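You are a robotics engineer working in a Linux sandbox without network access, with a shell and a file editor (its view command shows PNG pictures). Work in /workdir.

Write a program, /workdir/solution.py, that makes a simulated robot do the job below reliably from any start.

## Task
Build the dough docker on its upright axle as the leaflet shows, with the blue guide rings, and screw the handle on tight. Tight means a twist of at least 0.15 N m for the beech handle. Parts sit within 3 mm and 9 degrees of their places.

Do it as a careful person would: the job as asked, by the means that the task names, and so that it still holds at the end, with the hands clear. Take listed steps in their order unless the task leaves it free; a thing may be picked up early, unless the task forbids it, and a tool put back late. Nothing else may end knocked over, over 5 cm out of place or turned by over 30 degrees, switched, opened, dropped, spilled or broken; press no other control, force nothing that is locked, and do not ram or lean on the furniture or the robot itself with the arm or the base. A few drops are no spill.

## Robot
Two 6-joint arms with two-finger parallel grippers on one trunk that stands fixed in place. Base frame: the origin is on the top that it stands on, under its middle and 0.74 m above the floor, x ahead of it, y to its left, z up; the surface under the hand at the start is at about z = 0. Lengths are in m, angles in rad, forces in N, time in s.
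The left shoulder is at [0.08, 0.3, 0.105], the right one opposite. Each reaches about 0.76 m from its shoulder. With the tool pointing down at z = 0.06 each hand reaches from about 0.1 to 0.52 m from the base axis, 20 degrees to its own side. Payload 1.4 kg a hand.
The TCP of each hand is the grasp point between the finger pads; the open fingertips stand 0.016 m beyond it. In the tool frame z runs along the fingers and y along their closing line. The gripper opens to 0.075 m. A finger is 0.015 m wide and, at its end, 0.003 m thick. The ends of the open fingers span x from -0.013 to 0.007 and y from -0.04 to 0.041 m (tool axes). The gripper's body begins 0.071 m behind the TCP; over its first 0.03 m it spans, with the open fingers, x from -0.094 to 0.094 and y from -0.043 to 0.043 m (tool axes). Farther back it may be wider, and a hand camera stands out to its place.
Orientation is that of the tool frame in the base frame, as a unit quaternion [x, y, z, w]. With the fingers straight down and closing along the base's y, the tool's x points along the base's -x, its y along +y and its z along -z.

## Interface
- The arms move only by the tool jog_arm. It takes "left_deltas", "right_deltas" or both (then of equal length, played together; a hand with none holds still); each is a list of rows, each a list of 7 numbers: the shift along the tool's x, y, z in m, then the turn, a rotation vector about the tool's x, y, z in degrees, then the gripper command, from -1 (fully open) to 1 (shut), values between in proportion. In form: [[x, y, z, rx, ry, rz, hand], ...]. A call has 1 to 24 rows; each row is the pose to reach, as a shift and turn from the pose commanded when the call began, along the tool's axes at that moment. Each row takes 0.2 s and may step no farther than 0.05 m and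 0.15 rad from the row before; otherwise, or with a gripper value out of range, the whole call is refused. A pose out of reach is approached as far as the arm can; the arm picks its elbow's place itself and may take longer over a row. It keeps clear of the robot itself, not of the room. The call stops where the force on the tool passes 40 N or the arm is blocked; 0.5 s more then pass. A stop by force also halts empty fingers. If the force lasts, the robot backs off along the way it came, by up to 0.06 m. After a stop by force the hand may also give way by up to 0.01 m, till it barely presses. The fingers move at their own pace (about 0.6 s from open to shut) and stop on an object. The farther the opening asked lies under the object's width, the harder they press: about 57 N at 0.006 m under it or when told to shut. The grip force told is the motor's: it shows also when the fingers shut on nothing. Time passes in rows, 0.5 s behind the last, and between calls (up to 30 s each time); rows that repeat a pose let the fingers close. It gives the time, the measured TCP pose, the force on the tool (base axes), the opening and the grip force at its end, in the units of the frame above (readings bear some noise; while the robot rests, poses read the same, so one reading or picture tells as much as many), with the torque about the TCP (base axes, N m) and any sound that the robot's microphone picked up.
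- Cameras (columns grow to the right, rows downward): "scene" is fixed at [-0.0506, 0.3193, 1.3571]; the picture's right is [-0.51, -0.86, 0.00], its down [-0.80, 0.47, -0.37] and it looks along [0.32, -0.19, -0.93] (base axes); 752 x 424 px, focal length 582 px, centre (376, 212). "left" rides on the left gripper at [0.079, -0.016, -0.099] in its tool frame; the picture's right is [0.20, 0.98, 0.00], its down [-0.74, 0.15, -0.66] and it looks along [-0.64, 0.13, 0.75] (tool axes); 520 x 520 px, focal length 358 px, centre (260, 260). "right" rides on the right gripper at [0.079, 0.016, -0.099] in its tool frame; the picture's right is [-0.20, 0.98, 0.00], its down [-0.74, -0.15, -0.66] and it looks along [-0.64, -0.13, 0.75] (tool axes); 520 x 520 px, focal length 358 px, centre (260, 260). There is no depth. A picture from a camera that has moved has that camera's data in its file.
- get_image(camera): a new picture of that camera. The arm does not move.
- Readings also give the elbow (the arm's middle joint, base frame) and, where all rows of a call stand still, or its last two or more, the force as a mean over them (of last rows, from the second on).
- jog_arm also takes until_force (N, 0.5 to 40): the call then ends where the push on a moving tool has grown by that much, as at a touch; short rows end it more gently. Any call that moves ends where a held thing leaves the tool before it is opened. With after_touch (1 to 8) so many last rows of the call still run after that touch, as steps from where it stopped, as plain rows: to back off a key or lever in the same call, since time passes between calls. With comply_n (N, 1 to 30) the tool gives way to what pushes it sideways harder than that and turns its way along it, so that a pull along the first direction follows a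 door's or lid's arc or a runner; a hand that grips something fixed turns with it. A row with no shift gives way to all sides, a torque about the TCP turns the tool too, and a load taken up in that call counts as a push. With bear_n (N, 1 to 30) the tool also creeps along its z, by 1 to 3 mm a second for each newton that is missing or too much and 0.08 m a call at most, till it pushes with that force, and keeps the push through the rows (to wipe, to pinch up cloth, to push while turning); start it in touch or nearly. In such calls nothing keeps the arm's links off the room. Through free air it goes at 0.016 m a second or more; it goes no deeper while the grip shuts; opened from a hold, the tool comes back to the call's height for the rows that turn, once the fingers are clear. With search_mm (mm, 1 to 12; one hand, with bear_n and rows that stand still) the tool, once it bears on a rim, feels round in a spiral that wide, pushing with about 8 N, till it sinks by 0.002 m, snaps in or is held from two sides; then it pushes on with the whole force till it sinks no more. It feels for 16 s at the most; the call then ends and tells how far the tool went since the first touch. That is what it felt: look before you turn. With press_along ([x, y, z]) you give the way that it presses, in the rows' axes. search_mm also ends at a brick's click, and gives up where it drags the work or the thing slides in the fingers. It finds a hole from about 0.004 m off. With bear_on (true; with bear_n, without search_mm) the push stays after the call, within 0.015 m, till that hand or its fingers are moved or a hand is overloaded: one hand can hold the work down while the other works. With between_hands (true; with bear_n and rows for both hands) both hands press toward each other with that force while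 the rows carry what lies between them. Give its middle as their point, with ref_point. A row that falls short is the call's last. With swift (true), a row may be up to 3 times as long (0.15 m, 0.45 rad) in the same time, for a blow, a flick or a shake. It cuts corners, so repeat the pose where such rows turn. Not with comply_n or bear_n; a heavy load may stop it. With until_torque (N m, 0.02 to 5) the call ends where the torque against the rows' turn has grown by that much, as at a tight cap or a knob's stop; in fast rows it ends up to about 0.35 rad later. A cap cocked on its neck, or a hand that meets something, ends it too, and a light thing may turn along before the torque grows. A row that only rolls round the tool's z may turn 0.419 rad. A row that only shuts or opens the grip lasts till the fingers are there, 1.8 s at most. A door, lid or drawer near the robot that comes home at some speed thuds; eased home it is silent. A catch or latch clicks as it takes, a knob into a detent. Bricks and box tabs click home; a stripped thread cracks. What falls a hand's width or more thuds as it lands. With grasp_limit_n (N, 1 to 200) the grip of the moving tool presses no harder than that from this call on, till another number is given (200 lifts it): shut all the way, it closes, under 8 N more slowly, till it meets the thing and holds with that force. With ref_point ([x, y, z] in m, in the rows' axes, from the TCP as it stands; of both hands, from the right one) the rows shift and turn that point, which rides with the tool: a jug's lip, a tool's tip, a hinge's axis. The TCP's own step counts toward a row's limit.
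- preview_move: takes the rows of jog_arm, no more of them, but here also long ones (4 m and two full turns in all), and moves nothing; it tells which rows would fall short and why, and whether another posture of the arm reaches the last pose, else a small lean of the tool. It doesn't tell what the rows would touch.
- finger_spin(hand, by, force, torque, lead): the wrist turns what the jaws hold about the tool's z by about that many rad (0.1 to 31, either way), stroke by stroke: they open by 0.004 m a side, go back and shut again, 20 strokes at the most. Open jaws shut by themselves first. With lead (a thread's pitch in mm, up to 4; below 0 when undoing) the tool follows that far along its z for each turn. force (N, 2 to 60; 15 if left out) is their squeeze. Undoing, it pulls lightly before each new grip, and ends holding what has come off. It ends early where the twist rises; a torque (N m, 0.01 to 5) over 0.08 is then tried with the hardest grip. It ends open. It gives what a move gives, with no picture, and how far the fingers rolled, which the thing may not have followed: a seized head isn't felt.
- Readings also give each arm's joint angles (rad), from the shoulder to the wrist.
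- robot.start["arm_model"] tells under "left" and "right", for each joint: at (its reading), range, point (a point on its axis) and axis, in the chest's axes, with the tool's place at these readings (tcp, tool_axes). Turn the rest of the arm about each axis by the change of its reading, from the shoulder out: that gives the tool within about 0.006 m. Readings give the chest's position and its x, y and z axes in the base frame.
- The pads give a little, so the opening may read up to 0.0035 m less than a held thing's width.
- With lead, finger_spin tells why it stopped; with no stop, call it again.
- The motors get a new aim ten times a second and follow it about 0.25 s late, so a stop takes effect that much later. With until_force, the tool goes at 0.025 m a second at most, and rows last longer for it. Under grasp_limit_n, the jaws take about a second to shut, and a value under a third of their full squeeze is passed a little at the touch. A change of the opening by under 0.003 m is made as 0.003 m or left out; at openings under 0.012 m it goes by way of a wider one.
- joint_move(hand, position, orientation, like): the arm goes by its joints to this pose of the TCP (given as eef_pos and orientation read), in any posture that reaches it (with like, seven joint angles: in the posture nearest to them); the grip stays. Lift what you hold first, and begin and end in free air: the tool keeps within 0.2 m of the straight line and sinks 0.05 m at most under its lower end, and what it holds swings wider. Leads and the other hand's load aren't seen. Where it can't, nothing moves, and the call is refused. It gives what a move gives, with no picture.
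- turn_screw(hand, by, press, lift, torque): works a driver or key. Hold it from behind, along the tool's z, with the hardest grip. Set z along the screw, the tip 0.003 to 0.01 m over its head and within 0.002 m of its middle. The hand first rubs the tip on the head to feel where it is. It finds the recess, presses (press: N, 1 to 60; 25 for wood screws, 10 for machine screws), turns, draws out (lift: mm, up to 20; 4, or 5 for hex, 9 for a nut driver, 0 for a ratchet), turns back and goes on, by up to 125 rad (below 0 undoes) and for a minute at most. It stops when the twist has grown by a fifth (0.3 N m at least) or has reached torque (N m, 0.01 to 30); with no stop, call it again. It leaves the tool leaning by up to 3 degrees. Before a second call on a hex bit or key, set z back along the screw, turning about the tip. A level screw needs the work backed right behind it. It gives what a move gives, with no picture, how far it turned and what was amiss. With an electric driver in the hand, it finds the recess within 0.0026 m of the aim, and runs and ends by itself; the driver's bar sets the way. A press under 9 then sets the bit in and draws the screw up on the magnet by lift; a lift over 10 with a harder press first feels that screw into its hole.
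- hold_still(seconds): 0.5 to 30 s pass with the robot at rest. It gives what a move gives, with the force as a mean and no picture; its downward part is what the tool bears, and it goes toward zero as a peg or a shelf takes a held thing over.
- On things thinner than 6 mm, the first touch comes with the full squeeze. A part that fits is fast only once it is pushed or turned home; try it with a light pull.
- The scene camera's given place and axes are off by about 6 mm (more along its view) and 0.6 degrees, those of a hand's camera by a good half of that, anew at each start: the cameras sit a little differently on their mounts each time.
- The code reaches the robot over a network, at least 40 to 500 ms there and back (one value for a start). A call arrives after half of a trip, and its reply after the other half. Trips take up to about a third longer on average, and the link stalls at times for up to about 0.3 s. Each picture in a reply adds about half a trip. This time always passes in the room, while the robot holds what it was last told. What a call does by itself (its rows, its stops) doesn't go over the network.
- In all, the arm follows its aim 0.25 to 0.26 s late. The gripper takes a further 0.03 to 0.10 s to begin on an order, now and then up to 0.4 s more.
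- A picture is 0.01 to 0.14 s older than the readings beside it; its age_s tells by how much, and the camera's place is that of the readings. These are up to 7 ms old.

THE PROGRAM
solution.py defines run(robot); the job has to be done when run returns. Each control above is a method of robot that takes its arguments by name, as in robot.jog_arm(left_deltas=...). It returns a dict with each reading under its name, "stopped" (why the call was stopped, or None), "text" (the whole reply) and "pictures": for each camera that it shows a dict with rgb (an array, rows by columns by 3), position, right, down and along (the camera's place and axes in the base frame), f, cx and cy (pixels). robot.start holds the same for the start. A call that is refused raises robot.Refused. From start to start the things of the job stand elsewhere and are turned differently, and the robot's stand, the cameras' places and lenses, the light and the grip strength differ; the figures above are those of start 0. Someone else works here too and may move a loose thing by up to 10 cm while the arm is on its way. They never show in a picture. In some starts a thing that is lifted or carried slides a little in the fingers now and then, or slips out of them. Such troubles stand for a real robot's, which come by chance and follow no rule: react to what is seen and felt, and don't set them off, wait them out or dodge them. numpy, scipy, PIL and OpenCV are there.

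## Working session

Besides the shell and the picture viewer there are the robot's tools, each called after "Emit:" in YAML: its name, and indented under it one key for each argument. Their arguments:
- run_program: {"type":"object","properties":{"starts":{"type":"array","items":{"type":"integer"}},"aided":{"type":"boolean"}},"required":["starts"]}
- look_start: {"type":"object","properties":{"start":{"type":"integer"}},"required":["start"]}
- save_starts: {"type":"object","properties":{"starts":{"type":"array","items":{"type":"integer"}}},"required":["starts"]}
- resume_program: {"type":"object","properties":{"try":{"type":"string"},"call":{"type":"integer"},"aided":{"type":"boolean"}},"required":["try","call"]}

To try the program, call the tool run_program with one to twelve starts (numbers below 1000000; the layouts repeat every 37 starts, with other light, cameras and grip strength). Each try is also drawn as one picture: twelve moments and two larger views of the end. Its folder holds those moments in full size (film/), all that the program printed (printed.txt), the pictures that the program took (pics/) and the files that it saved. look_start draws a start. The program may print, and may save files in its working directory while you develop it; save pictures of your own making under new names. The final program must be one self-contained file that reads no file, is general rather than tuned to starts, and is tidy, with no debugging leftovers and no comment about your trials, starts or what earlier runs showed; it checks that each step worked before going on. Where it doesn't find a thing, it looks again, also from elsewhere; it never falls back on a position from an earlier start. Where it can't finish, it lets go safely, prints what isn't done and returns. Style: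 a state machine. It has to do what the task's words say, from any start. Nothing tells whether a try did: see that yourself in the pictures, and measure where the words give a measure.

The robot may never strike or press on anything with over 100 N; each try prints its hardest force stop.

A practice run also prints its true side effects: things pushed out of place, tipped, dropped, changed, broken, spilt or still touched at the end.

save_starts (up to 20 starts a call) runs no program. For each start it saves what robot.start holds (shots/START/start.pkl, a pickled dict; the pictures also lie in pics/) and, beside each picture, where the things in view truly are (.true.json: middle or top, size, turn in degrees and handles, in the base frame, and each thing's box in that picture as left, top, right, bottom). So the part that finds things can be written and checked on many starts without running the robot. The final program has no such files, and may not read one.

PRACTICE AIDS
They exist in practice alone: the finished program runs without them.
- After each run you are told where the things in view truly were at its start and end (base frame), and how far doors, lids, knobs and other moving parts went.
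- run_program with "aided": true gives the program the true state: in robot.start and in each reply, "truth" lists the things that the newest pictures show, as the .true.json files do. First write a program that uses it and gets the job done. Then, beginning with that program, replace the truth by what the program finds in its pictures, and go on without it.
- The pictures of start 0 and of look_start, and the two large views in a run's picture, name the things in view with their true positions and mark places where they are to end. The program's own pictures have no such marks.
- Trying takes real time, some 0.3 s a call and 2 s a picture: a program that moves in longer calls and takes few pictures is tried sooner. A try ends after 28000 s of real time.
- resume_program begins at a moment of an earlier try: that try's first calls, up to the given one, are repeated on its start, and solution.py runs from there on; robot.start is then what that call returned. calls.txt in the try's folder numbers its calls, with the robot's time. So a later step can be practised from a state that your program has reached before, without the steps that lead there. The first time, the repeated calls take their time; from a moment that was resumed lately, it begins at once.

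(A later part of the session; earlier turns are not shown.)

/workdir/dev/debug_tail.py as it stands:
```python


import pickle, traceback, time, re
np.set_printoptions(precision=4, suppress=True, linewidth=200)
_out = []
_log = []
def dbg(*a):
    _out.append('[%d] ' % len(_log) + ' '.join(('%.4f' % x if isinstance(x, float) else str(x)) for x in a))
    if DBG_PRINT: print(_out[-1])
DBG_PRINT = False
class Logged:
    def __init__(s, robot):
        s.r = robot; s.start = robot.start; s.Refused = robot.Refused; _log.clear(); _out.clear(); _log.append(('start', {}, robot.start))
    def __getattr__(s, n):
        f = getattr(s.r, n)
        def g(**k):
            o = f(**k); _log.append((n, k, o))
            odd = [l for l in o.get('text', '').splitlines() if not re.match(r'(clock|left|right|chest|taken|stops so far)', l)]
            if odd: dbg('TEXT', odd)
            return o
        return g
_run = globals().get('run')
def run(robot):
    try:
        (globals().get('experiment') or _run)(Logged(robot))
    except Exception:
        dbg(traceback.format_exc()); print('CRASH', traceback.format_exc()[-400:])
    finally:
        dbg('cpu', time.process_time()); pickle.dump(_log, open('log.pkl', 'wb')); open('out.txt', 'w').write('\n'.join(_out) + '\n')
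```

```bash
s=s[:a]+'''        found += [thing.distance(points) for thing in self.things if thing.present and thing not in but]
'''+s[b:]
s=s.replace('''            other = self.arms[arm is self.arms[0]]
''','''            above = (centres[..., 2] - radii)[:, -len(HAND_SPHERES) - 21:].min(1)
            other = self.arms[arm is self.arms[0]]
''').replace('np.minimum.reduce([gap, apart.min','np.minimum.reduce([gap, above, apart.min').replace('arm.links.margin(angles) > 0.02','arm.links.margin(angles) > 0.035')
a=s.index('    def travel(');b=s.index('        def sharpness')
s=s[:a]+'''    def travel(self, arm, goal):
        """Moves an arm to joint angles, round whatever is in the way."""
        path = self.route(arm, goal)
        if path is None:
            raise Trouble(f"the {arm.side} arm has no free way")
        arm.trim = np.zeros(6)
        for start, end in zip(path, path[1:]):
            arm.follow(list(zip(*arm.links.chain(between(start, end))[:2])))

    def look_over(self, arm, targets, weights=1.0, since=0):
        """Takes a picture from where the hand's camera best sees those targets that it has seen least."""
'''+s[b:]
s=s.replace('for view in self.views if view.camera is arm)\n        angles','for view in self.views[since:] if view.camera is arm)\n        angles')
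s=s.replace('''            if self.travel(arm, goal):
                return self.look(arm)
        return None
''','''            if self.route(arm, goal) is not None:
                self.travel(arm, goal)
                break
        return self.look(arm)
''')
s=s.replace("raised + self.random.normal(0, 0.3, raised.shape)","raised + np.random.default_rng(0).normal(0, 0.3, raised.shape)")
open('src/4_world.py','w').write(s)
EOF
cat > src/5_plan.py <<'EOF'


# ---------------------------------------------------------------- choosing grasps

# How a part sits in the hand: the middle of its lower face in the tool frame, and the lean that sets it upright.
Hold = namedtuple("Hold", "point lean")
# A grasp is a row (turn, lean, tilt). yaw is the hand's heading at the axle; without one, place is
# the (x, y, turn) to which the part must be moved first.
Plan = namedtuple("Plan", "cost arm thing grasp yaw place")

DISC_GRASPS = grid(np.arange(0, 360, 8), [0, 15, 24, 30, 33, 36, 39, 42, 45], [0]) * DEG
HANDLE_GRASPS = grid([0, 180], np.arange(-45, 46, 5), np.arange(-36, 37, 12)) * DEG
ABOVE = 0.05


def opening_for(thing):
    return min(thing.span + (0.03 if thing.kind == "handle" else 0.02), OPENING)


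def grasp_pose(thing, grasp, centre=None):
    """The tool's pose with the part between the pads and the fingertips just clear of the table."""
    centre = thing.centre if centre is None else centre
    turn, lean, tilt = np.moveaxis(grasp, -1, 0)
    rotation = rot(tilt[..., None] * heading(thing.yaw + turn)) @ leaning(thing.yaw + turn, lean)
    handle = thing.kind == "handle"
    position = centre + handle * 0.008 * thing.axis - (not handle) * 0.0065 * np.sin(lean)[..., None] * rotation[..., 0]
    lowest = position[..., 2] + abs(rotation[..., 2, :]) @ [-0.0067, -opening_for(thing) / 2 - 0.003, -0.016]
    floor = centre[2] - thing.height / 2 + (0.003 if handle else 0.0013)
    return position + ((floor - lowest) / rotation[..., 2, 2])[..., None] * rotation[..., 2], rotation


def hold_of(thing, centre, axis, pose):
    """The hold on a part with a given middle and axis; the jaws centre it along their closing line."""
    position, rotation = pose
    across, _, along = -axis @ rotation
    return Hold((centre - axis * thing.length / 2 - position) @ rotation * [1, 0, 1], np.arctan2(across, along))


def upright(hold):
    """The part's axis in the tool frame."""
    return -np.array([np.sin(hold.lean), 0, np.cos(hold.lean)])


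def over(point, hold, yaw):
    """The tool's pose that holds a part upright with its lower face at a point."""
    rotation = leaning(yaw, hold.lean)
    return point - rotation @ hold.point, rotation


def shifted(pose, thing, places):
    """The tool's poses after it has moved a part to places (x, y, turn)."""
    turns = rot(places[..., 2:] * UP)
    return apply(turns, pose[0] - thing.centre * [1, 1, 0]) + places * [1, 1, 0], turns @ pose[1]


class Planner:
    """Finds grasps by which a part can be taken from the table and set on the axle."""

    def __init__(self, world):
        self.world, self.yaws = world, {}

    def gaps(self, arm, pose, thing, *but):
        """The room round the open hand on its way down to poses at the table."""
        return np.min([self.world.clearance(arm, arm.angles(pose[0] + height * UP, pose[1]), but=(thing, "table", *but),
                                            opening=opening_for(thing), load=np.zeros((0, 4))) for height in (0, ABOVE)], 0)

    def axle_yaw(self, arm, thing, hold):
        """The heading nearest to the arm's own at which it can bring a part over the axle and down, or NaN."""
        key = arm.side, thing.kind == "handle", round(hold.lean / DEG)
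        if key not in self.yaws:
            tip = np.append(self.world.stand, TIP_Z)
            yaws = azimuth(tip - arm.base) + np.array(sorted(range(-60, 61, 10), key=abs)) * DEG
            heights = (ABOVE, 0, -0.015 if thing.kind == "handle" else -0.075)
            gaps = np.min([self.world.clearance(arm, arm.angles(*over(tip + height * UP, hold, yaws)), but=("axle",),
                                                opening=OPENING, load=np.zeros((0, 4))) for height in heights], 0)
            self.yaws[key] = yaws[np.argmax(gaps > 0.012)] if gaps.max() > 0.012 else np.nan
        return self.yaws[key]

    def grasps(self, arm, thing, *but):
        """The grasps that have room, the best first, and their costs."""
        grasps = HANDLE_GRASPS if thing.kind == "handle" else DISC_GRASPS
        pose = grasp_pose(thing, grasps)
        gaps, angles = self.gaps(arm, pose, thing, *but), arm.angles(*pose)
        usual = -10 * DEG if thing.kind == "handle" else 33 * DEG
        costs = (-np.minimum(gaps, 0.014) / 0.003 + abs(grasps[:, 1] - usual) * 2.5 + abs(grasps[:, 2]) * 5
                 + abs(angles[:, 4]) - np.minimum(arm.links.margin(angles), 0.15) * 10)
        order = [index for index in np.argsort(costs) if gaps[index] > 0.002]
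        return grasps[order], costs[order]

    def direct(self, arm, thing, *but):
        """The best plan to take a part straight to the axle, or None."""
        for grasp, cost in zip(*self.grasps(arm, thing, *but)):
            yaw = self.axle_yaw(arm, thing, hold_of(thing, thing.centre, thing.axis, grasp_pose(thing, grasp)))
            if np.isfinite(yaw):
                return Plan(cost, arm, thing, grasp, yaw, None)
        return None

    def places(self, arm, thing, pose, builder):
        """Free places (x, y, turn) where a part gripped in a pose can be laid, those handiest for the builder first."""
        cells = grid(np.arange(0.1, 0.6, 0.03), np.arange(-0.45, 0.75, 0.03), [thing.height / 2])
        room = self.world.distances(cells, but=(thing, "table")) - max(thing.span, thing.length) / 2
        costs = abs(norm(cells - builder.base) - 0.33) / 0.05 + norm(cells - thing.centre) / 0.3 - np.minimum(room, 0.06) / 0.015
        best = [index for index in np.argsort(costs) if room[index] > 0.018 and norm(cells[index] - arm.base) < 0.58][:90]
        turns = np.arange(-180, 180, 20) * DEG
        places = (cells[best, None] * [1, 1, 0] + turns[:, None] * UP).reshape(-1, 3)
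        costs = np.repeat(costs[best], len(turns)) + 0.2 * abs(places[:, 2])
        if thing.kind == "handle":
            costs += 3 * np.maximum(abs(wrap(thing.yaw + places[:, 2] - azimuth(places - builder.base))) - 1, 0)
        gaps = self.gaps(arm, shifted(pose, thing, places), thing) if best else costs
        return places[[index for index in np.argsort(costs) if gaps[index] > 0.01]]

    def detour(self, arms, thing, builder):
        """A plan to move a part to where the builder can take it to the axle, or else at least nearer to that."""
        fallback = None
        for arm in arms:
            grasps, costs = self.grasps(arm, thing)
            for grasp, cost in list(zip(grasps, costs))[::max(len(grasps) // 4, 1)]:
                places = self.places(arm, thing, grasp_pose(thing, grasp), builder)
                for place in places[:60:4]:
                    fallback = fallback or Plan(cost, arm, thing, grasp, None, place)
                    if self.direct(builder, Thing(thing.kind, place[:2], thing.yaw + place[2]), thing):
                        return Plan(cost, arm, thing, grasp, None, place)
        return fallback

    def strokes(self, arm, hold_point, middle):
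        """The lean, first heading and angle of the longest stroke that turns the handle by whole flats."""
        yaws = azimuth(middle - arm.base) + np.arange(90, -91, -5) * DEG
        options = []
        for lean in np.arange(45, 101, 5) * DEG:
            angles = arm.angles(*over(middle, Hold(hold_point, lean), yaws))
            gaps = self.world.clearance(arm, angles, but=("axle",), opening=0.06, load=np.zeros((0, 4)))
            ease = np.minimum(np.minimum(gaps * 8, arm.links.margin(angles)), 0.3)
            for steps in (24, 12, 9):
                for first in range(len(yaws) - steps):
                    span = slice(first, first + steps + 1)
                    if ease[span].min() > 0.1 and abs(np.diff(angles[span], axis=0)).max() < 0.22:
                        options.append((steps + ease[span].min() + 0.1 * ease[span].mean(), lean, yaws[first], steps * 5 * DEG))
        if not options:
            raise Trouble("there is no room to turn the handle")
        return max(options)[1:]
EOF
cat > src/6_job.py <<'EOF'


# ---------------------------------------------------------------- the job

class State(Enum):
    SURVEY = auto()
    PLAN = auto()
    SEARCH = auto()
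    PICK = auto()
    LAY = auto()
    MOUNT = auto()
    SCREW = auto()
    RECOVER = auto()
    FINISH = auto()
    DONE = auto()


# Offsets (along the hand's heading, across it) at which a bore is tried on the axle's tip.
PECKS = 0.0016 * np.array([(0, 0), (1, 0), (-1, 0), (0, 1), (0, -1), (2, 0), (-2, 0), (1.2, 1), (-1.2, 1), (1.2, -1),
                           (-1.2, -1), (3, 0), (-3, 0)])


class Job:
    def __init__(self, robot):
        self.robot, self.world = robot, World(robot)
        self.planner = Planner(self.world)
        self.todo = STACK + ["handle", "screwing"]
        self.arm = self.builder = self.plan = self.hold = self.gripped = self.reference = self.lost_at = None
        self.calibrated, self.aligned = [], []
        self.searches = self.search_start = self.setbacks = 0

    def run(self):
        state = State.SURVEY
        while state is not State.DONE:
            dbg("==", state.name, self.todo[:1])  #DBG
            try:
                state = getattr(self, state.name.lower())()
            except (Trouble, self.robot.Refused) as trouble:
                print(f"{state.name.lower()}: {trouble}")
                dbg("TROUBLE", trouble)  #DBG
                self.setbacks += 1
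                state = State.DONE if state is State.FINISH else State.RECOVER if self.setbacks < 8 else State.FINISH
        print("Not done: " + ", ".join(self.todo) if self.todo else "The docker is built and its handle is tight.")

    # -- looking round

    def survey(self):
        """Raises both arms out of the way, finds the stand and calibrates the arm that is nearer to it."""
        world = self.world
        if not world.views:
            world.look(world.scene)
            for arm in world.arms:
                position, rotation = arm.pose
                side = np.cross(UP, heading(arm.read_angles[0]))
                arm.move(*[(position * [1, 1, 0] + z * UP, rot(-lean * DEG * side) @ rotation) for z, lean in ((0.17, 12), (0.32, 45))])
        for arm in world.arms:
            self.park(arm)
        world.look(world.scene)
        world.find_stand()
        if world.stand is not None:
            world.find_clutter()
        middle = np.array([0.35, 0.1]) if world.stand is None else world.stand
        self.builder = min(world.arms, key=lambda arm: norm(middle - arm.base[:2]) - 0.08 * arm.mirror[1])
        self.use(self.builder)
        return State.PLAN

    def park(self, arm):
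        yaw = arm.mirror[1] * 60 * DEG
        self.world.travel(arm, arm.angles(arm.base + 0.2 * heading(yaw) + 0.33 * UP, leaning(yaw, 50 * DEG)))

    def cells(self, middle, radius):
        cells = grid(np.arange(0.0, 0.7, 0.04), np.arange(-0.6, 0.9, 0.04), [0.0])
        return cells[norm(cells[:, :2] - middle) < radius]

    def use(self, arm):
        """Makes an arm the working one. Before its first work it looks over the table, which calibrates it."""
        world = self.world
        if self.arm not in (None, arm):
            self.park(self.arm)
        self.arm = arm
        if arm not in self.calibrated:
            arm.grip(OPENING)
            for looks in (5, 4):
                for _ in range(looks):
                    cells = self.cells(arm.base[:2] + [0.3, 0] if world.stand is None else world.stand, 0.42)
                    things = [thing.centre for thing in world.things if thing.present]
                    world.look_over(arm, np.vstack([cells, *things]), np.repeat([1.0, 12.0], [len(cells), len(things)]))
                world.calibrate(arm)
            if world.stand is None:
                raise Trouble("the axle's stand is not to be seen")
            self.calibrated.append(arm)
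            dbg("things", [(t.kind, len(t.sightings), t.xy.round(3).tolist()) for t in world.things if t.present], (arm.errors / arm.spread).round(1))  #DBG

    def align(self, yaw):
        """Measures the axle's tip from round the pose in which the working arm brings the parts to it."""
        world, arm = self.world, self.arm
        poses = [(35, 0, 0.055, 40), (-35, 0, 0.055, 40), (0, -0.03, 0.065, 36), (0, 0, 0.035, 36), (60, 0, 0.08, 45),
                 (-60, 0, 0.08, 45), (20, 0, 0.09, 42), (-20, 0, 0.09, 42), (0, 0.02, 0.1, 42), (0, 0, 0.06, 45)]
        for count, (turn, ahead, height, lean) in enumerate(poses, 1):
            point = np.append(world.stand, TIP_Z + height) + ahead * heading(yaw)
            goals = arm.angles(point, leaning(yaw + turn * DEG, (lean + np.array([0, 4, 8])) * DEG))
            for goal in goals[world.clearance(arm, goals) > 0.012][:1]:
                world.travel(arm, goal)
                world.look(arm)
            if count >= 4 and count % 2 == 0 and sum(s.view.camera is arm for s in world.find_tip()) > 3:
                break
        else:
            if len(world.find_tip()) < 3:
                raise Trouble("the axle's tip is not to be seen")
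        self.aligned.append(arm)

    def search(self):
        """Looks for the next part again: first where it was lost, then everywhere, in the end with the other hand."""
        world = self.world
        self.searches += 1
        if self.searches > 18:
            raise Trouble(f"no {self.todo[0]} is to be found")
        self.use(self.builder if self.searches < 12 else world.arms[self.builder is world.arms[0]])
        if self.searches == 1:
            self.search_start = len(world.views)
        if self.searches % 6 == 2:
            self.park(self.arm)
            world.look(world.scene)
        else:
            near = self.lost_at is not None and self.searches < 5
            world.look_over(self.arm, self.cells(self.lost_at, 0.13) if near else self.cells(world.stand, 0.5), since=self.search_start)
        if self.todo[0] == "handle":
            world.find_handle(world.views[self.search_start:])
        return State.PLAN

    # -- fetching a part

    def plan_next(self):
        world, planner = self.world, self.planner
        things = [thing for thing in world.things
                  if thing.present and thing.kind == self.todo[0] and norm(thing.xy - world.stand) < 0.55]
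        things = sorted(things, key=lambda thing: -len(thing.sightings))[:self.todo.count(self.todo[0])]
        arms = sorted(world.arms, key=lambda arm: arm is not self.builder)
        for arm in arms:
            plans = [plan for thing in things if (plan := planner.direct(arm, thing))]
            if plans:
                return min(plans, key=lambda plan: plan.cost)
        return next((plan for thing in things if (plan := planner.detour(arms, thing, self.builder))), None)

    def choose(self):
        """Chooses the next part, the arm for it and its grasp."""
        self.plan = plan = self.plan_next()
        if plan is None:
            return State.SEARCH
        dbg("plan", plan.arm.side, plan.thing.xy, plan.grasp / DEG, round(plan.cost, 1), plan.yaw, plan.place)  #DBG
        ready = plan.arm in self.calibrated and (plan.yaw is None or plan.arm in self.aligned)
        self.use(plan.arm)
        if plan.yaw is not None and plan.arm not in self.aligned:
            self.align(plan.yaw)
        return State.PICK if ready else State.CHOOSE

    def lose(self, thing, where):
        thing.present, self.lost_at, self.hold, self.arm.load = False, where[:2], None, np.zeros((0, 4))
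        dbg("LOST", thing.kind, where)  #DBG

    def locate(self, thing, centre, view):
        """The part's middle as a close view shows it, or None if it is not where it was thought to be."""
        if thing.kind == "handle":
            place, rating = best_match([view], HANDLE, np.append(thing.xy, thing.yaw)[None], np.array([0.008, 0.008, 15 * DEG]))
            shift = np.append(place[:2] - thing.xy, 0) @ rot(thing.yaw * UP)
            dbg(" handle", rating, shift, wrap(place[2] - thing.yaw) / DEG)  #DBG
            return centre if rating > 0.55 and (abs(shift) < [0.013, 0.007, 1]).all() else None
        moves = np.diag([0.004, 0.004, 0.001, 0, 0, 0])[:3]
        fit = fit_part(view, thing.kind, centre, UP, moves, reaches=(8, 4, 2, 1.5))
        dbg(" fit", ((fit.centre - thing.centre) * 1e3).round(1), fit.quality)  #DBG
        return fit.centre if fit.quality > 0.45 and norm(fit.centre - centre) < 0.008 else None

    def pick(self):
        """Comes down over the part, measuring it twice on the way, grips it and lifts it."""
        world, (_, arm, thing, grasp, _, _) = self.world, self.plan
        if thing.kind == "handle":
            first = len(world.views)
            for _ in range(2):
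                world.look_over(arm, thing.centre + circle(0.05), since=first)
            world.find_handle(world.views[first:])
            latest = world.things[-1]
            if latest.kind != "handle" or latest is thing:
                self.lose(thing, thing.xy)
                return State.CHOOSE
            if norm(latest.xy - thing.xy) > 0.005 or abs(wrap(latest.yaw - thing.yaw)) > 10 * DEG:
                return State.CHOOSE
            thing = latest
            self.plan = self.plan._replace(thing=thing)
        centre = thing.centre
        position, rotation = grasp_pose(thing, grasp)
        arm.opening = opening_for(thing)
        world.travel(arm, arm.angles(position + ABOVE * UP, rotation))
        for heights in ([0.034, 0.02], [0.012, 0.005, 0.0]):
            centre = self.locate(thing, centre, world.look(arm)) if thing.present else None
            if centre is None or not thing.present:
                self.lose(thing, thing.xy)
                arm.move((position + ABOVE * UP, rotation))
                return State.CHOOSE
            arm.sink(grasp_pose(thing, grasp, centre), heights)
        arm.grip(0.0)
        self.gripped, thing.xy = arm.pose, centre[:2]
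        dbg(" shut", arm.width)  #DBG
        if not self.holding():
            arm.grip(opening_for(thing))
            arm.move((position + ABOVE * UP, rotation))
            self.lose(thing, thing.xy)
            raise Trouble(f"the jaws missed the {thing.kind}")
        self.hold, self.searches, thing.present = hold_of(thing, centre, thing.axis, self.gripped), 0, False
        self.reference = self.in_hand(world.picture(arm), self.hold)
        stations = np.linspace(0, thing.length, 7)[1::2] if thing.kind == "handle" else [thing.length / 2]
        arm.load = np.array([[*(self.hold.point + upright(self.hold) * station), thing.span / 2 + 0.002] for station in stations])
        arm.move((self.gripped[0] + ABOVE * UP, self.gripped[1]), step=0.015)
        return State.LAY if self.plan.yaw is None else State.MOUNT

    def holding(self):
        return abs(self.arm.width - self.plan.thing.span) < 0.005

    def dropped(self):
        """Notes it if the part has left the hand."""
        if self.holding():
            return False
        print(f"The {self.plan.thing.kind} slipped out of the hand.")
        self.lose(self.plan.thing, self.arm.pose[0])
        self.arm.grip(OPENING)
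        return True

    def in_hand(self, view, hold):
        """The hold as the hand's camera shows it, and the quality of that measurement."""
        thing, (position, rotation) = self.plan.thing, self.arm.bent(view.reading, self.arm.errors)
        view.hidden[:] = 0
        axis = rotation @ upright(hold)
        moves = np.zeros((4, 6))
        moves[:3, :3], moves[3, 3:] = np.diag([0.003, 0.0007, 0.003]) @ rotation.T, 5 * DEG * rotation[:, 1]
        centre = position + rotation @ hold.point + axis * thing.length / 2
        fit = fit_part(view, thing.kind, centre, axis, moves, reaches=(8, 4, 2, 1.5))
        seen = hold_of(thing, fit.centre, fit.axis, (position, rotation))
        dbg(" in hand", (hold.point * 1e3).round(1), round(hold.lean / DEG, 1), (seen.point * 1e3).round(1), round(seen.lean / DEG, 1), fit.quality)  #DBG
        return seen, fit.quality

    def lay(self):
        """Lays the held part down on a free place."""
        world, arm, thing = self.world, self.arm, self.plan.thing
        if self.dropped():
            return State.CHOOSE
        places = [self.plan.place] if self.plan.place is not None else self.planner.places(arm, thing, self.gripped, self.builder)
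        place = places[0] if len(places) else np.append(thing.xy, 0)
        position, rotation = shifted(self.gripped, thing, place)
        world.travel(arm, arm.angles(position + ABOVE * UP, rotation))
        if self.dropped():
            return State.CHOOSE
        arm.sink((position, rotation), [0.025, 0.012, 0.005, 0.0005])
        arm.grip(opening_for(thing))
        self.hold, arm.load = None, np.zeros((0, 4))
        arm.move((position + ABOVE * UP, rotation))
        world.things.append(Thing(thing.kind, place[:2], thing.yaw + place[2]))
        return State.CHOOSE

    # -- building

    def on_axle(self, height, offset=(0, 0)):
        """The pose that holds the part's lower face at a height over the axle's tip."""
        point = np.append(self.world.tip.xy, TIP_Z + height) + rot(self.plan.yaw * UP) @ [*offset, 0]
        return over(point, self.hold, self.plan.yaw)

    def peck(self, offset):
        """Lowers the part onto the tip with a light push, and tells how far below the tip it has got."""
        arm, pose = self.arm, self.on_axle(0, offset)
        arm.move(self.on_axle(0.018, offset), step=0.012)
        arm.sink(pose, [0.013, 0.008, 0.004], self.hold.point)
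        arm.move(self.on_axle(-0.013, offset), step=0.004)
        dbg(" peck", offset * 1e3, (arm.miss(pose, self.hold.point) @ rot(self.plan.yaw * UP) * 1e3).round(1))  #DBG
        return arm.miss(pose, self.hold.point)[2]

    def mount(self):
        """Brings the part over the axle, finds the tip with its bore, slides it on and lets go."""
        world, arm, thing = self.world, self.arm, self.plan.thing
        if self.dropped():
            return State.CHOOSE
        world.travel(arm, arm.angles(*self.on_axle(ABOVE)))
        arm.sink(self.on_axle(0), [0.035, 0.022], self.hold.point)
        if self.dropped():
            return State.CHOOSE
        view = world.picture(arm)
        self.in_hand(view, self.hold)
        tip, shift = np.append(world.tip.xy, TIP_Z), np.zeros(2)
        sighting = sight_tip(view, tip, min(TIP_Z - world.seat, 0.04), 0.004)
        if sighting:
            ray = view.ray(sighting.pixel)
            shift[1] = (view.position + ray * (ray @ (tip - view.position)) - tip) @ np.cross(UP, heading(self.plan.yaw))
        dbg(" tip", shift * 1e3, sighting and (sighting.pixel - view.project(tip)).round(1))  #DBG
        level = self.peck(shift + [0, 0.008]) if thing.kind == "handle" else 0.0
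        for offset in PECKS + shift:
            depth = self.peck(offset) - level
            if self.dropped():
                return State.CHOOSE
            if thing.kind == "handle" and depth > 0.0035:
                return self.leave_handle(offset, depth + level)
            if thing.kind != "handle" and depth > 0.006 and self.slide(offset):
                return State.CHOOSE
        arm.move(self.on_axle(ABOVE), step=0.012)
        raise Trouble(f"the {thing.kind} does not go on the axle")

    def slide(self, offset):
        """Guides a disc down the axle as far as the hand fits, lets go and checks that it lies in its place."""
        world, arm, thing = self.world, self.arm, self.plan.thing
        low = max(world.seat + 0.002 - TIP_Z, -0.07 - thing.length / 2)
        arm.move(self.on_axle(low, offset), step=0.008)
        dbg(" low", (arm.miss(self.on_axle(low, offset)) * 1e3).round(1))  #DBG
        if arm.miss(self.on_axle(low, offset))[2] < -0.007 or not self.holding():
            return False
        arm.grip(opening_for(thing))
        arm.load = np.zeros((0, 4))
        arm.move(self.on_axle(world.seat + 0.055 - TIP_Z), step=0.015)
        centre = np.append(world.tip.xy, world.seat + thing.length / 2)
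        fit = fit_part(world.picture(arm), thing.kind, centre, UP, np.diag([0.001, 0.001, 0.002, 0, 0, 0])[:3], reaches=(6, 3, 2, 1.5))
        dbg(" seat", ((fit.centre - centre) * 1e3).round(1), fit.quality)  #DBG
        arm.move(self.on_axle(ABOVE), step=0.02)
        world.seat, self.hold, self.setbacks = world.seat + thing.length, None, 0
        self.todo.pop(0)
        return True

    def leave_handle(self, offset, depth):
        """Lets go of the handle where it stands on the tip, and draws the hand back."""
        arm, (position, rotation) = self.arm, self.on_axle(-depth, offset)
        arm.move((position, rotation))
        arm.grip(0.06)
        self.hold, arm.load, self.world.axle_top, self.setbacks = None, np.zeros((0, 4)), TIP_Z + HANDLE_LENGTH, 0
        self.todo.pop(0)
        arm.move((position - 0.06 * rotation[:, 2], rotation), step=0.015)
        return State.SCREW

    def screw(self):
        """Turns the handle in strokes till it is so tight that its corners force the jaws apart."""
        world, arm = self.world, self.arm
        middle, point = np.append(world.tip.xy, TIP_Z + 0.042), np.array([0, 0, 0.004])
        lean, first, stroke = self.planner.strokes(arm, point, middle)
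        dbg("strokes", lean / DEG, first / DEG, stroke / DEG)  #DBG

        def pose(angle, down=0.0):
            return over(middle - down * UP, Hold(point, lean), first - angle)

        position, rotation = pose(0)
        arm.opening = 0.06
        world.travel(arm, arm.angles(position - 0.06 * rotation[:, 2], rotation))
        arm.move(pose(0), step=0.015)
        turned, widths, twists, tight = 0.0, [], [], False
        while not tight and turned < 9 * 2 * np.pi:
            arm.correct(pose(0), point)
            arm.move(pose(0))
            arm.grip(0.0, force=32)
            if abs(arm.width - HANDLE_FLATS) > 0.005:
                break
            widths.append(arm.width)
            row = []  #DBG
            for angle in np.arange(15 * DEG, stroke + 0.01, 15 * DEG):
                arm.move(*[pose(angle - back * DEG, 0.004) for back in (10, 5, 0)], turn=0.07)
                twists.append(arm.moment[2])
                twist, turned = twists[-1] - np.median(twists), turned + 15 * DEG
                tight = arm.width > np.median(widths) + 0.0008 and twist > 0.22
                row.append((round(arm.width * 1e3, 1), round(float(twists[-1]), 2)))  #DBG
                if tight:
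                    break
            dbg(" stroke", round(turned / DEG), (arm.miss(pose(angle), point) * 1e3).round(1), round(widths[-1] * 1e3, 1), row)  #DBG
            arm.grip(0.06)
            if not tight:
                arm.move(*[pose(back) for back in np.arange(angle, -0.01, -5 * DEG)])
        position, rotation = arm.pose
        arm.move((position - 0.06 * rotation[:, 2], rotation), step=0.015)
        if not tight:
            raise Trouble("the handle does not get tight")
        print(f"The handle took {turned / 2 / np.pi:.1f} turns and a twist of {twist:.2f} N m.")
        self.todo.pop(0)
        return State.FINISH

    # -- ending

    def recover(self):
        """Gets the hand clear after a setback, and takes the job up where it stands."""
        if self.builder not in self.calibrated:
            return State.SURVEY
        if self.hold is not None:
            self.plan = self.plan._replace(yaw=None, place=None)
            return State.LAY
        self.park(self.arm)
        return State.SCREW if self.todo[0] == "screwing" else State.CHOOSE

    def finish(self):
        """Lays down what is still held and takes the hand away."""
        if self.hold is not None:
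            self.plan = self.plan._replace(yaw=None, place=None)
            self.lay()
        if self.arm is not None:
            self.park(self.arm)
        return State.DONE


def run(robot):
    Job(robot).run()
EOF
sed -i 's/State\.PLAN/State.CHOOSE/g; s/    PLAN = auto()/    CHOOSE = auto()/' src/6_job.py
python3 - <<'EOF'
s=open('/workdir/dev/debug_tail.py').read()
a=s.index("            if 'sound' in");b=s.index("            return o")
s=s[:a]+'''            odd = [l for l in o.get('text', '').splitlines() if not re.match(r'(clock|left|right|chest|taken|stops so far)', l)]
            if odd: dbg('TEXT', odd)
'''+s[b:]
s=s.replace('import pickle, traceback, time','import pickle, traceback, time, re').replace("pickle.dump(_log","dbg('cpu', time.process_time()); pickle.dump(_log")
open('/workdir/dev/debug_tail.py','w').write(s)
EOF
python3 build.py debug; python3 -m pyflakes sol.py 2>/dev/null | head; python3 -c "import sol"; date
```

```text
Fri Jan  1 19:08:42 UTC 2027
```

Emit:
run_program:
  starts: [0]
  aided: true

```text
start 0: the program ran to its end; ended at 588 s after 440 calls; force stops 0; side effects: none; picture: runs/014_start0/film.png
truly, at the start (base frame, m): blue guide ring middle [0.329, 0.146, 0.006], turned -178.0 degrees; white studded wheel middle [0.357, -0.271, 0.007], turned 144.0 degrees; black spacer middle [0.458, -0.037, 0.006], turned 133.0 degrees; white studded wheel middle [0.176, 0.12, 0.007], turned 116.0 degrees; black spacer middle [0.087, 0.005, 0.006], turned 108.0 degrees; white studded wheel middle [0.247, 0.203, 0.007], turned 8.0 degrees; black spacer middle [0.554, -0.016, 0.006], turned 141.0 degrees; white studded wheel middle [0.242, -0.009, 0.007], turned -172.0 degrees; blue guide ring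 middle [0.31, -0.152, 0.006], turned -151.0 degrees; brass collar middle [0.464, 0.229, 0.005], turned -63.0 degrees; beech handle middle [0.427, 0.143, 0.015], turned 158.0 degrees; red guide ring middle [0.435, 0.32, 0.006], turned 90.0 degrees; yellow turmeric pot middle [0.425, -0.39, 0.021], turned 0.0 degrees; brown cumin pot middle [0.345, -0.385, 0.021], turned 0.0 degrees; white salt pot middle [0.505, -0.385, 0.021], turned 0.0 degrees; red guide ring middle [0.48, -0.18, 0.006], turned 90.0 degrees
truly, at the end (base frame, m): blue guide ring middle [0.354, 0.03, 0.182], turned 171.0 degrees; white studded wheel middle [0.354, 0.03, 0.12], turned 80.0 degrees; white studded wheel middle [0.354, 0.031, 0.144], turned -90.0 degrees; white studded wheel middle [0.354, 0.03, 0.095], turned -151.0 degrees; blue guide ring middle [0.355, 0.03, 0.082], turned -127.0 degrees; brass collar middle [0.354, 0.03, 0.192], turned -98.0 degrees; beech handle middle [0.355, 0.03, 0.241], turned 137.0 degrees; red chilli pot middle [0.285, -0.46, 0.021], turned 0.0 degrees; black mustard pot middle [0.265, -0.38, 0.021], turned 0.0 degrees; brown cumin pot middle [0.345, -0.385, 0.021], turned 0.0 degrees; beige coriander pot middle [0.37, -0.46, 0.021], turned 0.0 degrees; round wooden spice caddy middle [0.375, -0.63, 0.017], turned -90.0 degrees; yellow turmeric pot middle [0.425, -0.39, 0.021], turned 0.0 degrees; green fennel pot middle [0.455, -0.46, 0.021], turned 0.0 degrees
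screw: the left arm has no free way
screw: the left arm has no free way
screw: the left arm has no free way
screw: the left arm has no free way
screw: the left arm has no free way
screw: the left arm has no free way
screw: the left arm has no free way
screw: the left arm has no free way
Not done: screwing
```

```bash
cd /workdir; grep -v "sink\|==" runs/014_start0/out.txt | cut -c1-170 | head -150
```

```text
[7] stand [0.3308 0.03   0.    ] 0.5318
[20] stand [0.3518 0.0334 0.    ] 0.7260
[20] handle [  0.4233   0.1404 162.45  ] 1.0090
[32] stand [0.348 0.031 0.   ] 0.7352
[32] handle [  0.4229   0.1393 163.56  ] 1.0106
[32] things [('blue ring', 5, [0.327, 0.142]), ('blue ring', 7, [0.307, -0.158]), ('red ring', 5, [0.478, -0.186]), ('wheel', 4, [0.172, 0.116]), ('wheel', 4, [0.243, 0.2
[32] plan left [ 0.3066 -0.1583] [296.  33.   0.] -6.1000 -0.7513 None
[41] tip [0.3509 0.0256] [[0.0, -0.0], [-0.9, 0.7], [0.2, 0.1], [-0.3, -0.0], [0.3, 0.0]]
[41] plan left [ 0.3048 -0.1587] [296.  33.   0.] -6.1000 -0.7513 None
[44]  fit [-0.4  1.5  0.5] 0.9861
[47]  fit [ 0.4  1.7 -0.2] 0.9861
[51]  shut 0.0547
[52]  in hand [ 5.8  0.  17.2] 32.7000 [ 5.5  0.  16.7] 33.0000 0.9028
[58]  in hand [ 5.8  0.  17.2] 32.7000 [ 5.7  0.  16.6] 33.1000 0.9583
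[58]  tip [0.     0.5183] [1.2 0.6]
[63]  peck [0.     0.5183] [-0.2 -0.3 12.2]
[64]  low [-0.8  0.2 -0.7]
[67]  seat [0.4 0.2 1.8] 0.9444
[68] plan left [ 0.2367 -0.0144] [296.  33.   0.] -6.1000 -0.7513 None
[71]  fit [ 1.9 -0.3  0.5] 0.9167
[74]  fit [ 2.3 -0.2  0. ] 0.7738
[78]  shut 0.0530
[79]  in hand [ 7.5  0.  17.5] 32.7000 [ 6.6  0.  18.2] 31.7000 0.7143
[85]  in hand [ 7.5  0.  17.5] 32.7000 [ 5.2  0.  20.4] 32.0000 0.5000
[85]  tip [0.    0.471] [ 1.4 -1.3]
[90]  peck [0.    0.471] [-0.  -0.3 12.4]
[91]  low [-0.7  0.  -0.7]
[94]  seat [0.8 0.2 0.7] 0.6667
[95] plan left [ 0.4537 -0.043 ] [280.  33.   0.] -5.8000 -0.7513 None
[98]  fit [-0.5  1.9  1. ] 1.0000
[101]  fit [-0.   2.4  0.6] 1.0000
[105]  shut 0.0228
[106]  in hand [ 5.2 -0.  16.7] 32.9000 [ 5.2 -0.  16.6] 32.7000 0.7083
[112]  in hand [ 5.2 -0.  16.7] 32.9000 [ 5.1 -0.  16.7] 32.8000 0.7639
[112]  tip [0.     0.1282] [0.2 0.6]
[117]  peck [0.     0.1282] [ 0.7  0.1 12.4]
[118]  low [ 0.4 -0.4 -1.1]
[121]  seat [-0.  -0.1  1.8] 0.8889
[122] plan left [0.1705 0.1156] [352.  33.   0.] -5.6000 -0.7513 None
[124]  fit [ 2.2 -0.8  0.2] 0.8333
[127]  fit [ 2.9 -0.6 -0.1] 0.6548
[131]  shut 0.0523
[132]  in hand [ 8.3  0.  17.1] 33.1000 [ 6.1  0.  19. ] 31.5000 0.7024
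[138]  in hand [ 8.3  0.  17.1] 33.1000 [10.   0.  14.5] 33.4000 0.3929
[138]  tip [0.     0.1928] [0.4 0.6]
[143]  peck [0.     0.1928] [-0.8 -0.6 13. ]
[144]  low [-1.4  0.3 -0.5]
[147]  seat [ 0.3 -1.1  0.6] 0.6905
[148] plan left [ 0.0807 -0.0003] [184.  39.   0.] -5.2000 -0.7563 None
[151]  fit [2.1 2.2 1.7] 0.8194
[154]  fit [3.1 2.3 1.8] 0.8750
[158]  shut 0.0228
[159]  in hand [ 6.7  0.  16.1] 39.0000 [ 6.6 -0.  17.3] 38.3000 0.7361
[165]  in hand [ 6.7  0.  16.1] 39.0000 [ 6.8 -0.  17. ] 38.9000 0.7361
[165]  tip [0.     0.6583] [1.3 2.3]
[170]  peck [0.     0.6583] [-0.3 -0.6 12.2]
[171]  low [-0.5 -0.2 -2. ]
[174]  seat [-0.2 -0.4  1.7] 0.8750
[175] plan left [0.242  0.1998] [56. 33.  0.] -5.6000 -0.7513 None
[178]  fit [1.5 0.2 0.6] 0.9167
[181]  fit [2.4 1.5 0. ] 0.6548
[185]  shut 0.0530
[186]  in hand [ 6.9  0.  16.8] 32.9000 [ 6.5  0.  17.7] 32.8000 0.7381
[192]  in hand [ 6.9  0.  16.8] 32.9000 [ 6.8  0.  18.1] 32.5000 0.4762
[192]  tip [ 0.     -0.5085] [-1.3  0.2]
[197]  peck [ 0.     -0.5085] [-1.  -0.2 12.2]
[198]  low [-1.5  0.8 -1.4]
[201]  seat [-0.4  0.1 -0.2] 0.7024
[202] plan right [ 0.5501 -0.0218] [80. 42.  0.] -3.6000 None [ 0.19 -0.    0.  ]
[214] handle [  0.4245   0.1422 164.4   ] 0.9821
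[218] gone red ring [0.4353 0.3199] True
[218] gone collar [0.4641 0.2284] True
[223] handle [  0.4259   0.1422 163.2   ] 0.9713
[223] things [('blue ring', 10, [0.329, 0.145]), ('red ring', 11, [0.481, -0.182]), ('wheel', 13, [0.357, -0.273]), ('spacer', 13, [0.555, -0.018]), ('collar', 1, [0.465,
[223] plan right [ 0.5546 -0.0175] [72. 42.  0.] -3.2000 None [ 0.19 -0.    0.  ]
[225]  fit [-0.2  1.8  2.4] 0.6528
[228]  fit [-1.4 -1.2  3.1] 0.9306
[232]  shut 0.0228
[233]  in hand [ 7.9 -0.  14.9] 41.8000 [ 7.3  0.  14.9] 36.9000 0.5972
[242] plan right [ 0.19 -0.  ] [64. 36.  0.] -6.0000 0.8417 None
[251] tip [0.3552 0.0289] [[-0.0, 0.2], [-0.5, 1.1], [0.3, 0.1], [-0.3, 0.2], [0.5, 0.4], [0.5, 0.1], [-0.4, 0.1], [0.8, 0.3]]
[251] tip [0.3552 0.0289] [[-0.0, 0.3], [1.7, 2.8], [0.2, 0.1], [-0.3, 0.1], [0.5, 0.3], [0.5, 0.1], [-0.4, 0.1], [0.8, 0.3]]
[255] tip [0.3552 0.0289] [[-0.0, 0.2], [-0.5, 1.1], [0.3, 0.1], [-0.3, 0.2], [0.5, 0.3], [0.5, 0.1], [-0.4, 0.1], [0.8, 0.3]]
[259] tip [0.3552 0.0289] [[-0.0, 0.2], [-0.5, 1.1], [0.3, 0.1], [-0.3, 0.2], [0.5, 0.3], [0.5, 0.1], [-0.4, 0.1], [0.8, 0.3]]
[259] tip [0.3552 0.0289] [[-0.0, 0.2], [-0.5, 1.1], [0.3, 0.1], [-0.3, 0.2], [0.5, 0.3], [0.5, 0.1], [-0.4, 0.1], [0.8, 0.3]]
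[259] plan left [ 0.19 -0.  ] [296.  33.   0.] -6.1000 -0.7513 None
[263]  fit [-1.6  1.4  1.4] 1.0000
[266]  fit [-1.9  1.9  1.4] 1.0000
[270]  shut 0.0228
[271]  in hand [ 4.5  0.  16.5] 32.7000 [ 4.9 -0.  16.6] 32.5000 0.7500
[277]  in hand [ 4.5  0.  16.5] 32.7000 [ 4.7 -0.  16.9] 32.5000 0.7222
[277]  tip [0.     0.4468] [0.9 1.1]
[282]  peck [0.     0.4468] [ 0.1  0.1 12.9]
[283]  low [-0.4 -0.1 -0.2]
[286]  seat [-0.2  0.2  0.6] 0.8750
[287] plan left [ 0.3578 -0.2739] [296.  45.   0.] -4.5000 -0.7563 None
[289]  fit [-0.7  0.3  1. ] 0.8452
[292]  fit [ 0.  -0.5  1. ] 0.4881
[296]  shut 0.0528
[297]  in hand [10.1  0.  13.8] 45.4000 [11.3  0.  11.8] 44.9000 0.6310
[302]  in hand [10.1  0.  13.8] 45.4000 [11.1  0.  12.7] 51.0000 0.2024
[302]  tip [0.     0.1526] [ 0.9 -2.6]
[307]  peck [0.     0.1526] [-0.8 -0.2 12. ]
[308]  low [-1.   0.7 -1.2]
[311]  seat [-0.2 -0.1  0.2] 0.6905
[312] plan left [0.3293 0.1447] [328.  33.   0.] -6.1000 -0.7513 None
[316]  fit [ 0.6 -0.3  1.3] 1.0000
[319]  fit [0.9 0.1 0.7] 0.9861
[323]  shut 0.0554
[324]  in hand [ 7.3 -0.  16.9] 33.1000 [ 7.4  0.  16.3] 33.4000 0.9306
[331]  in hand [ 7.3 -0.  16.9] 33.1000 [ 7.5  0.  16.3] 33.5000 0.9583
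[331]  tip [ 0.     -0.0529] [-0.3  0.6]
[336]  peck [ 0.     -0.0529] [-0.1  0.1 13.6]
[337]  low [ 0.   0.2 -0.6]
[340]  seat [-0.7  0.2 -0.3] 0.9444
[341] plan left [0.4641 0.2282] [352.  39.   0.] -5.9000 -0.7563 None
[344]  fit [ 0.7 -0.9  1.4] 0.9722
[347]  fit [-0.1 -0.5  1.3] 0.9444
[351]  shut 0.0197
[352]  in hand [ 6.3  0.  16.9] 38.9000 [ 4.7  0.  20.4] 40.2000 0.7639
[358]  in hand [ 6.3  0.  16.9] 38.9000 [ 6.  -0.  17.7] 38.3000 0.7778
[358]  tip [ 0.     -0.1597] [-0.5  0.6]
[363]  peck [ 0.     -0.1597] [ 0.   0.3 12. ]
[364]  low [ 0.3 -0.3 -0.4]
[367]  seat [-0.2 -0.2 -0.2] 0.8611
[368] plan left [0.4259 0.1422] [180.  25.   0.] -4.6000 None [ 0.37    0.21   -1.7453]
[373] handle [  0.4293   0.1429 159.375 ] 0.9898
[375]  handle 0.7338 [0.0045 0.002  0.    ] -2.6571
[378]  handle 0.6558 [0.0055 0.003  0.    ] 2.6571
[382]  shut 0.0242
[383]  in hand [-39.6   0.   24.6] -65.1000 [-37.8   0.   28.7] -50.2000 0.4762
[392] plan left [0.37 0.21] [0. 5. 0.] -5.4000 -0.7429 None
[398] handle [ 0.3693  0.2116 59.5333] 0.9922
[400]  handle 0.9579 [ 0.0028 -0.0028  0.    ] -0.8000
[403]  handle 0.9021 [-0.0007 -0.0045  0.    ] -3.3000
[407]  shut 0.0242
[408]  in hand [44.3  0.   0.1] 94.9000 [45.2 -0.  -0.6] 97.3000 0.6071
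[414]  in hand [44.3  0.   0.1] 94.9000 [45.4 -0.  -1. ] 97.2000 0.7262
[414]  tip [0. 0.] None
[419]  peck [0. 8.] [-2.8  0.  -1.4]
[424]  peck [0. 0.] [-1.1  0.1 -1.5]
[429]  peck [1.6 0. ] [-0.6 -0.   4.8]
[432] strokes 65.0000 17.4351 120.0000
[432] TROUBLE the left arm has no free way
[434] strokes 65.0000 17.4351 120.0000
[434] TROUBLE the left arm has no free way
[435] strokes 65.0000 17.4351 120.0000
[435] TROUBLE the left arm has no free way
[436] strokes 65.0000 17.4351 120.0000
[436] TROUBLE the left arm has no free way
```

```bash
cd /workdir; ls; ls dev dev/src; wc -l dev/src/*; cat dev/build.py
```

```text
dev
pics
runs
shots
solution.py
start0
dev:
a.png
build.py
cams_006_start0.pkl
cams_006_start37.pkl
cams_006_start74.pkl
debug_tail.py
e1.py
e2.py
e3.py
e4.py
exp_base.py
fk2.py
grid.py
kin.py
m1.png
m2.png
mont.py
obs_006_start0.pkl
obs_006_start37.pkl
obs_006_start74.pkl
replay.py
sol.py
src
survey.py
survey2.py
t1.py
t10.py
t11.py
t12.py
t13.py
t14.py
t15.py
t16.py
t17.py
t18.py
t19.py
t2.py
t20.py
t3.py
t4.py
t5.py
t6.py
t7.py
t7b.py
t8.py
t9.py
util.py
vis0.py
x1.py
x2.py
x3.py
x4.py
xp.py

dev/src:
1_base.py
2_vision.py
3_arm.py
4_world.py
5_plan.py
6_job.py
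   98 dev/src/1_base.py
  307 dev/src/2_vision.py
  271 dev/src/3_arm.py
  316 dev/src/4_world.py
  140 dev/src/5_plan.py
  398 dev/src/6_job.py
 1530 total
import glob,sys,re
mode=sys.argv[1] if len(sys.argv)>1 else 'debug'
src=''.join(open(f).read() for f in sorted(glob.glob('/workdir/dev/src/*.py')))
if mode=='final':
    src=''.join(l for l in src.splitlines(True) if not l.rstrip().endswith('#DBG'))
    open('/workdir/solution.py','w').write(src)
else:
    extra=open('/workdir/dev/debug_tail.py').read()
    open('/workdir/dev/sol.py','w').write(src+extra)
    if mode!='lib': open('/workdir/solution.py','w').write(src+extra+''.join(open(f).read() for f in sys.argv[2:]))
```

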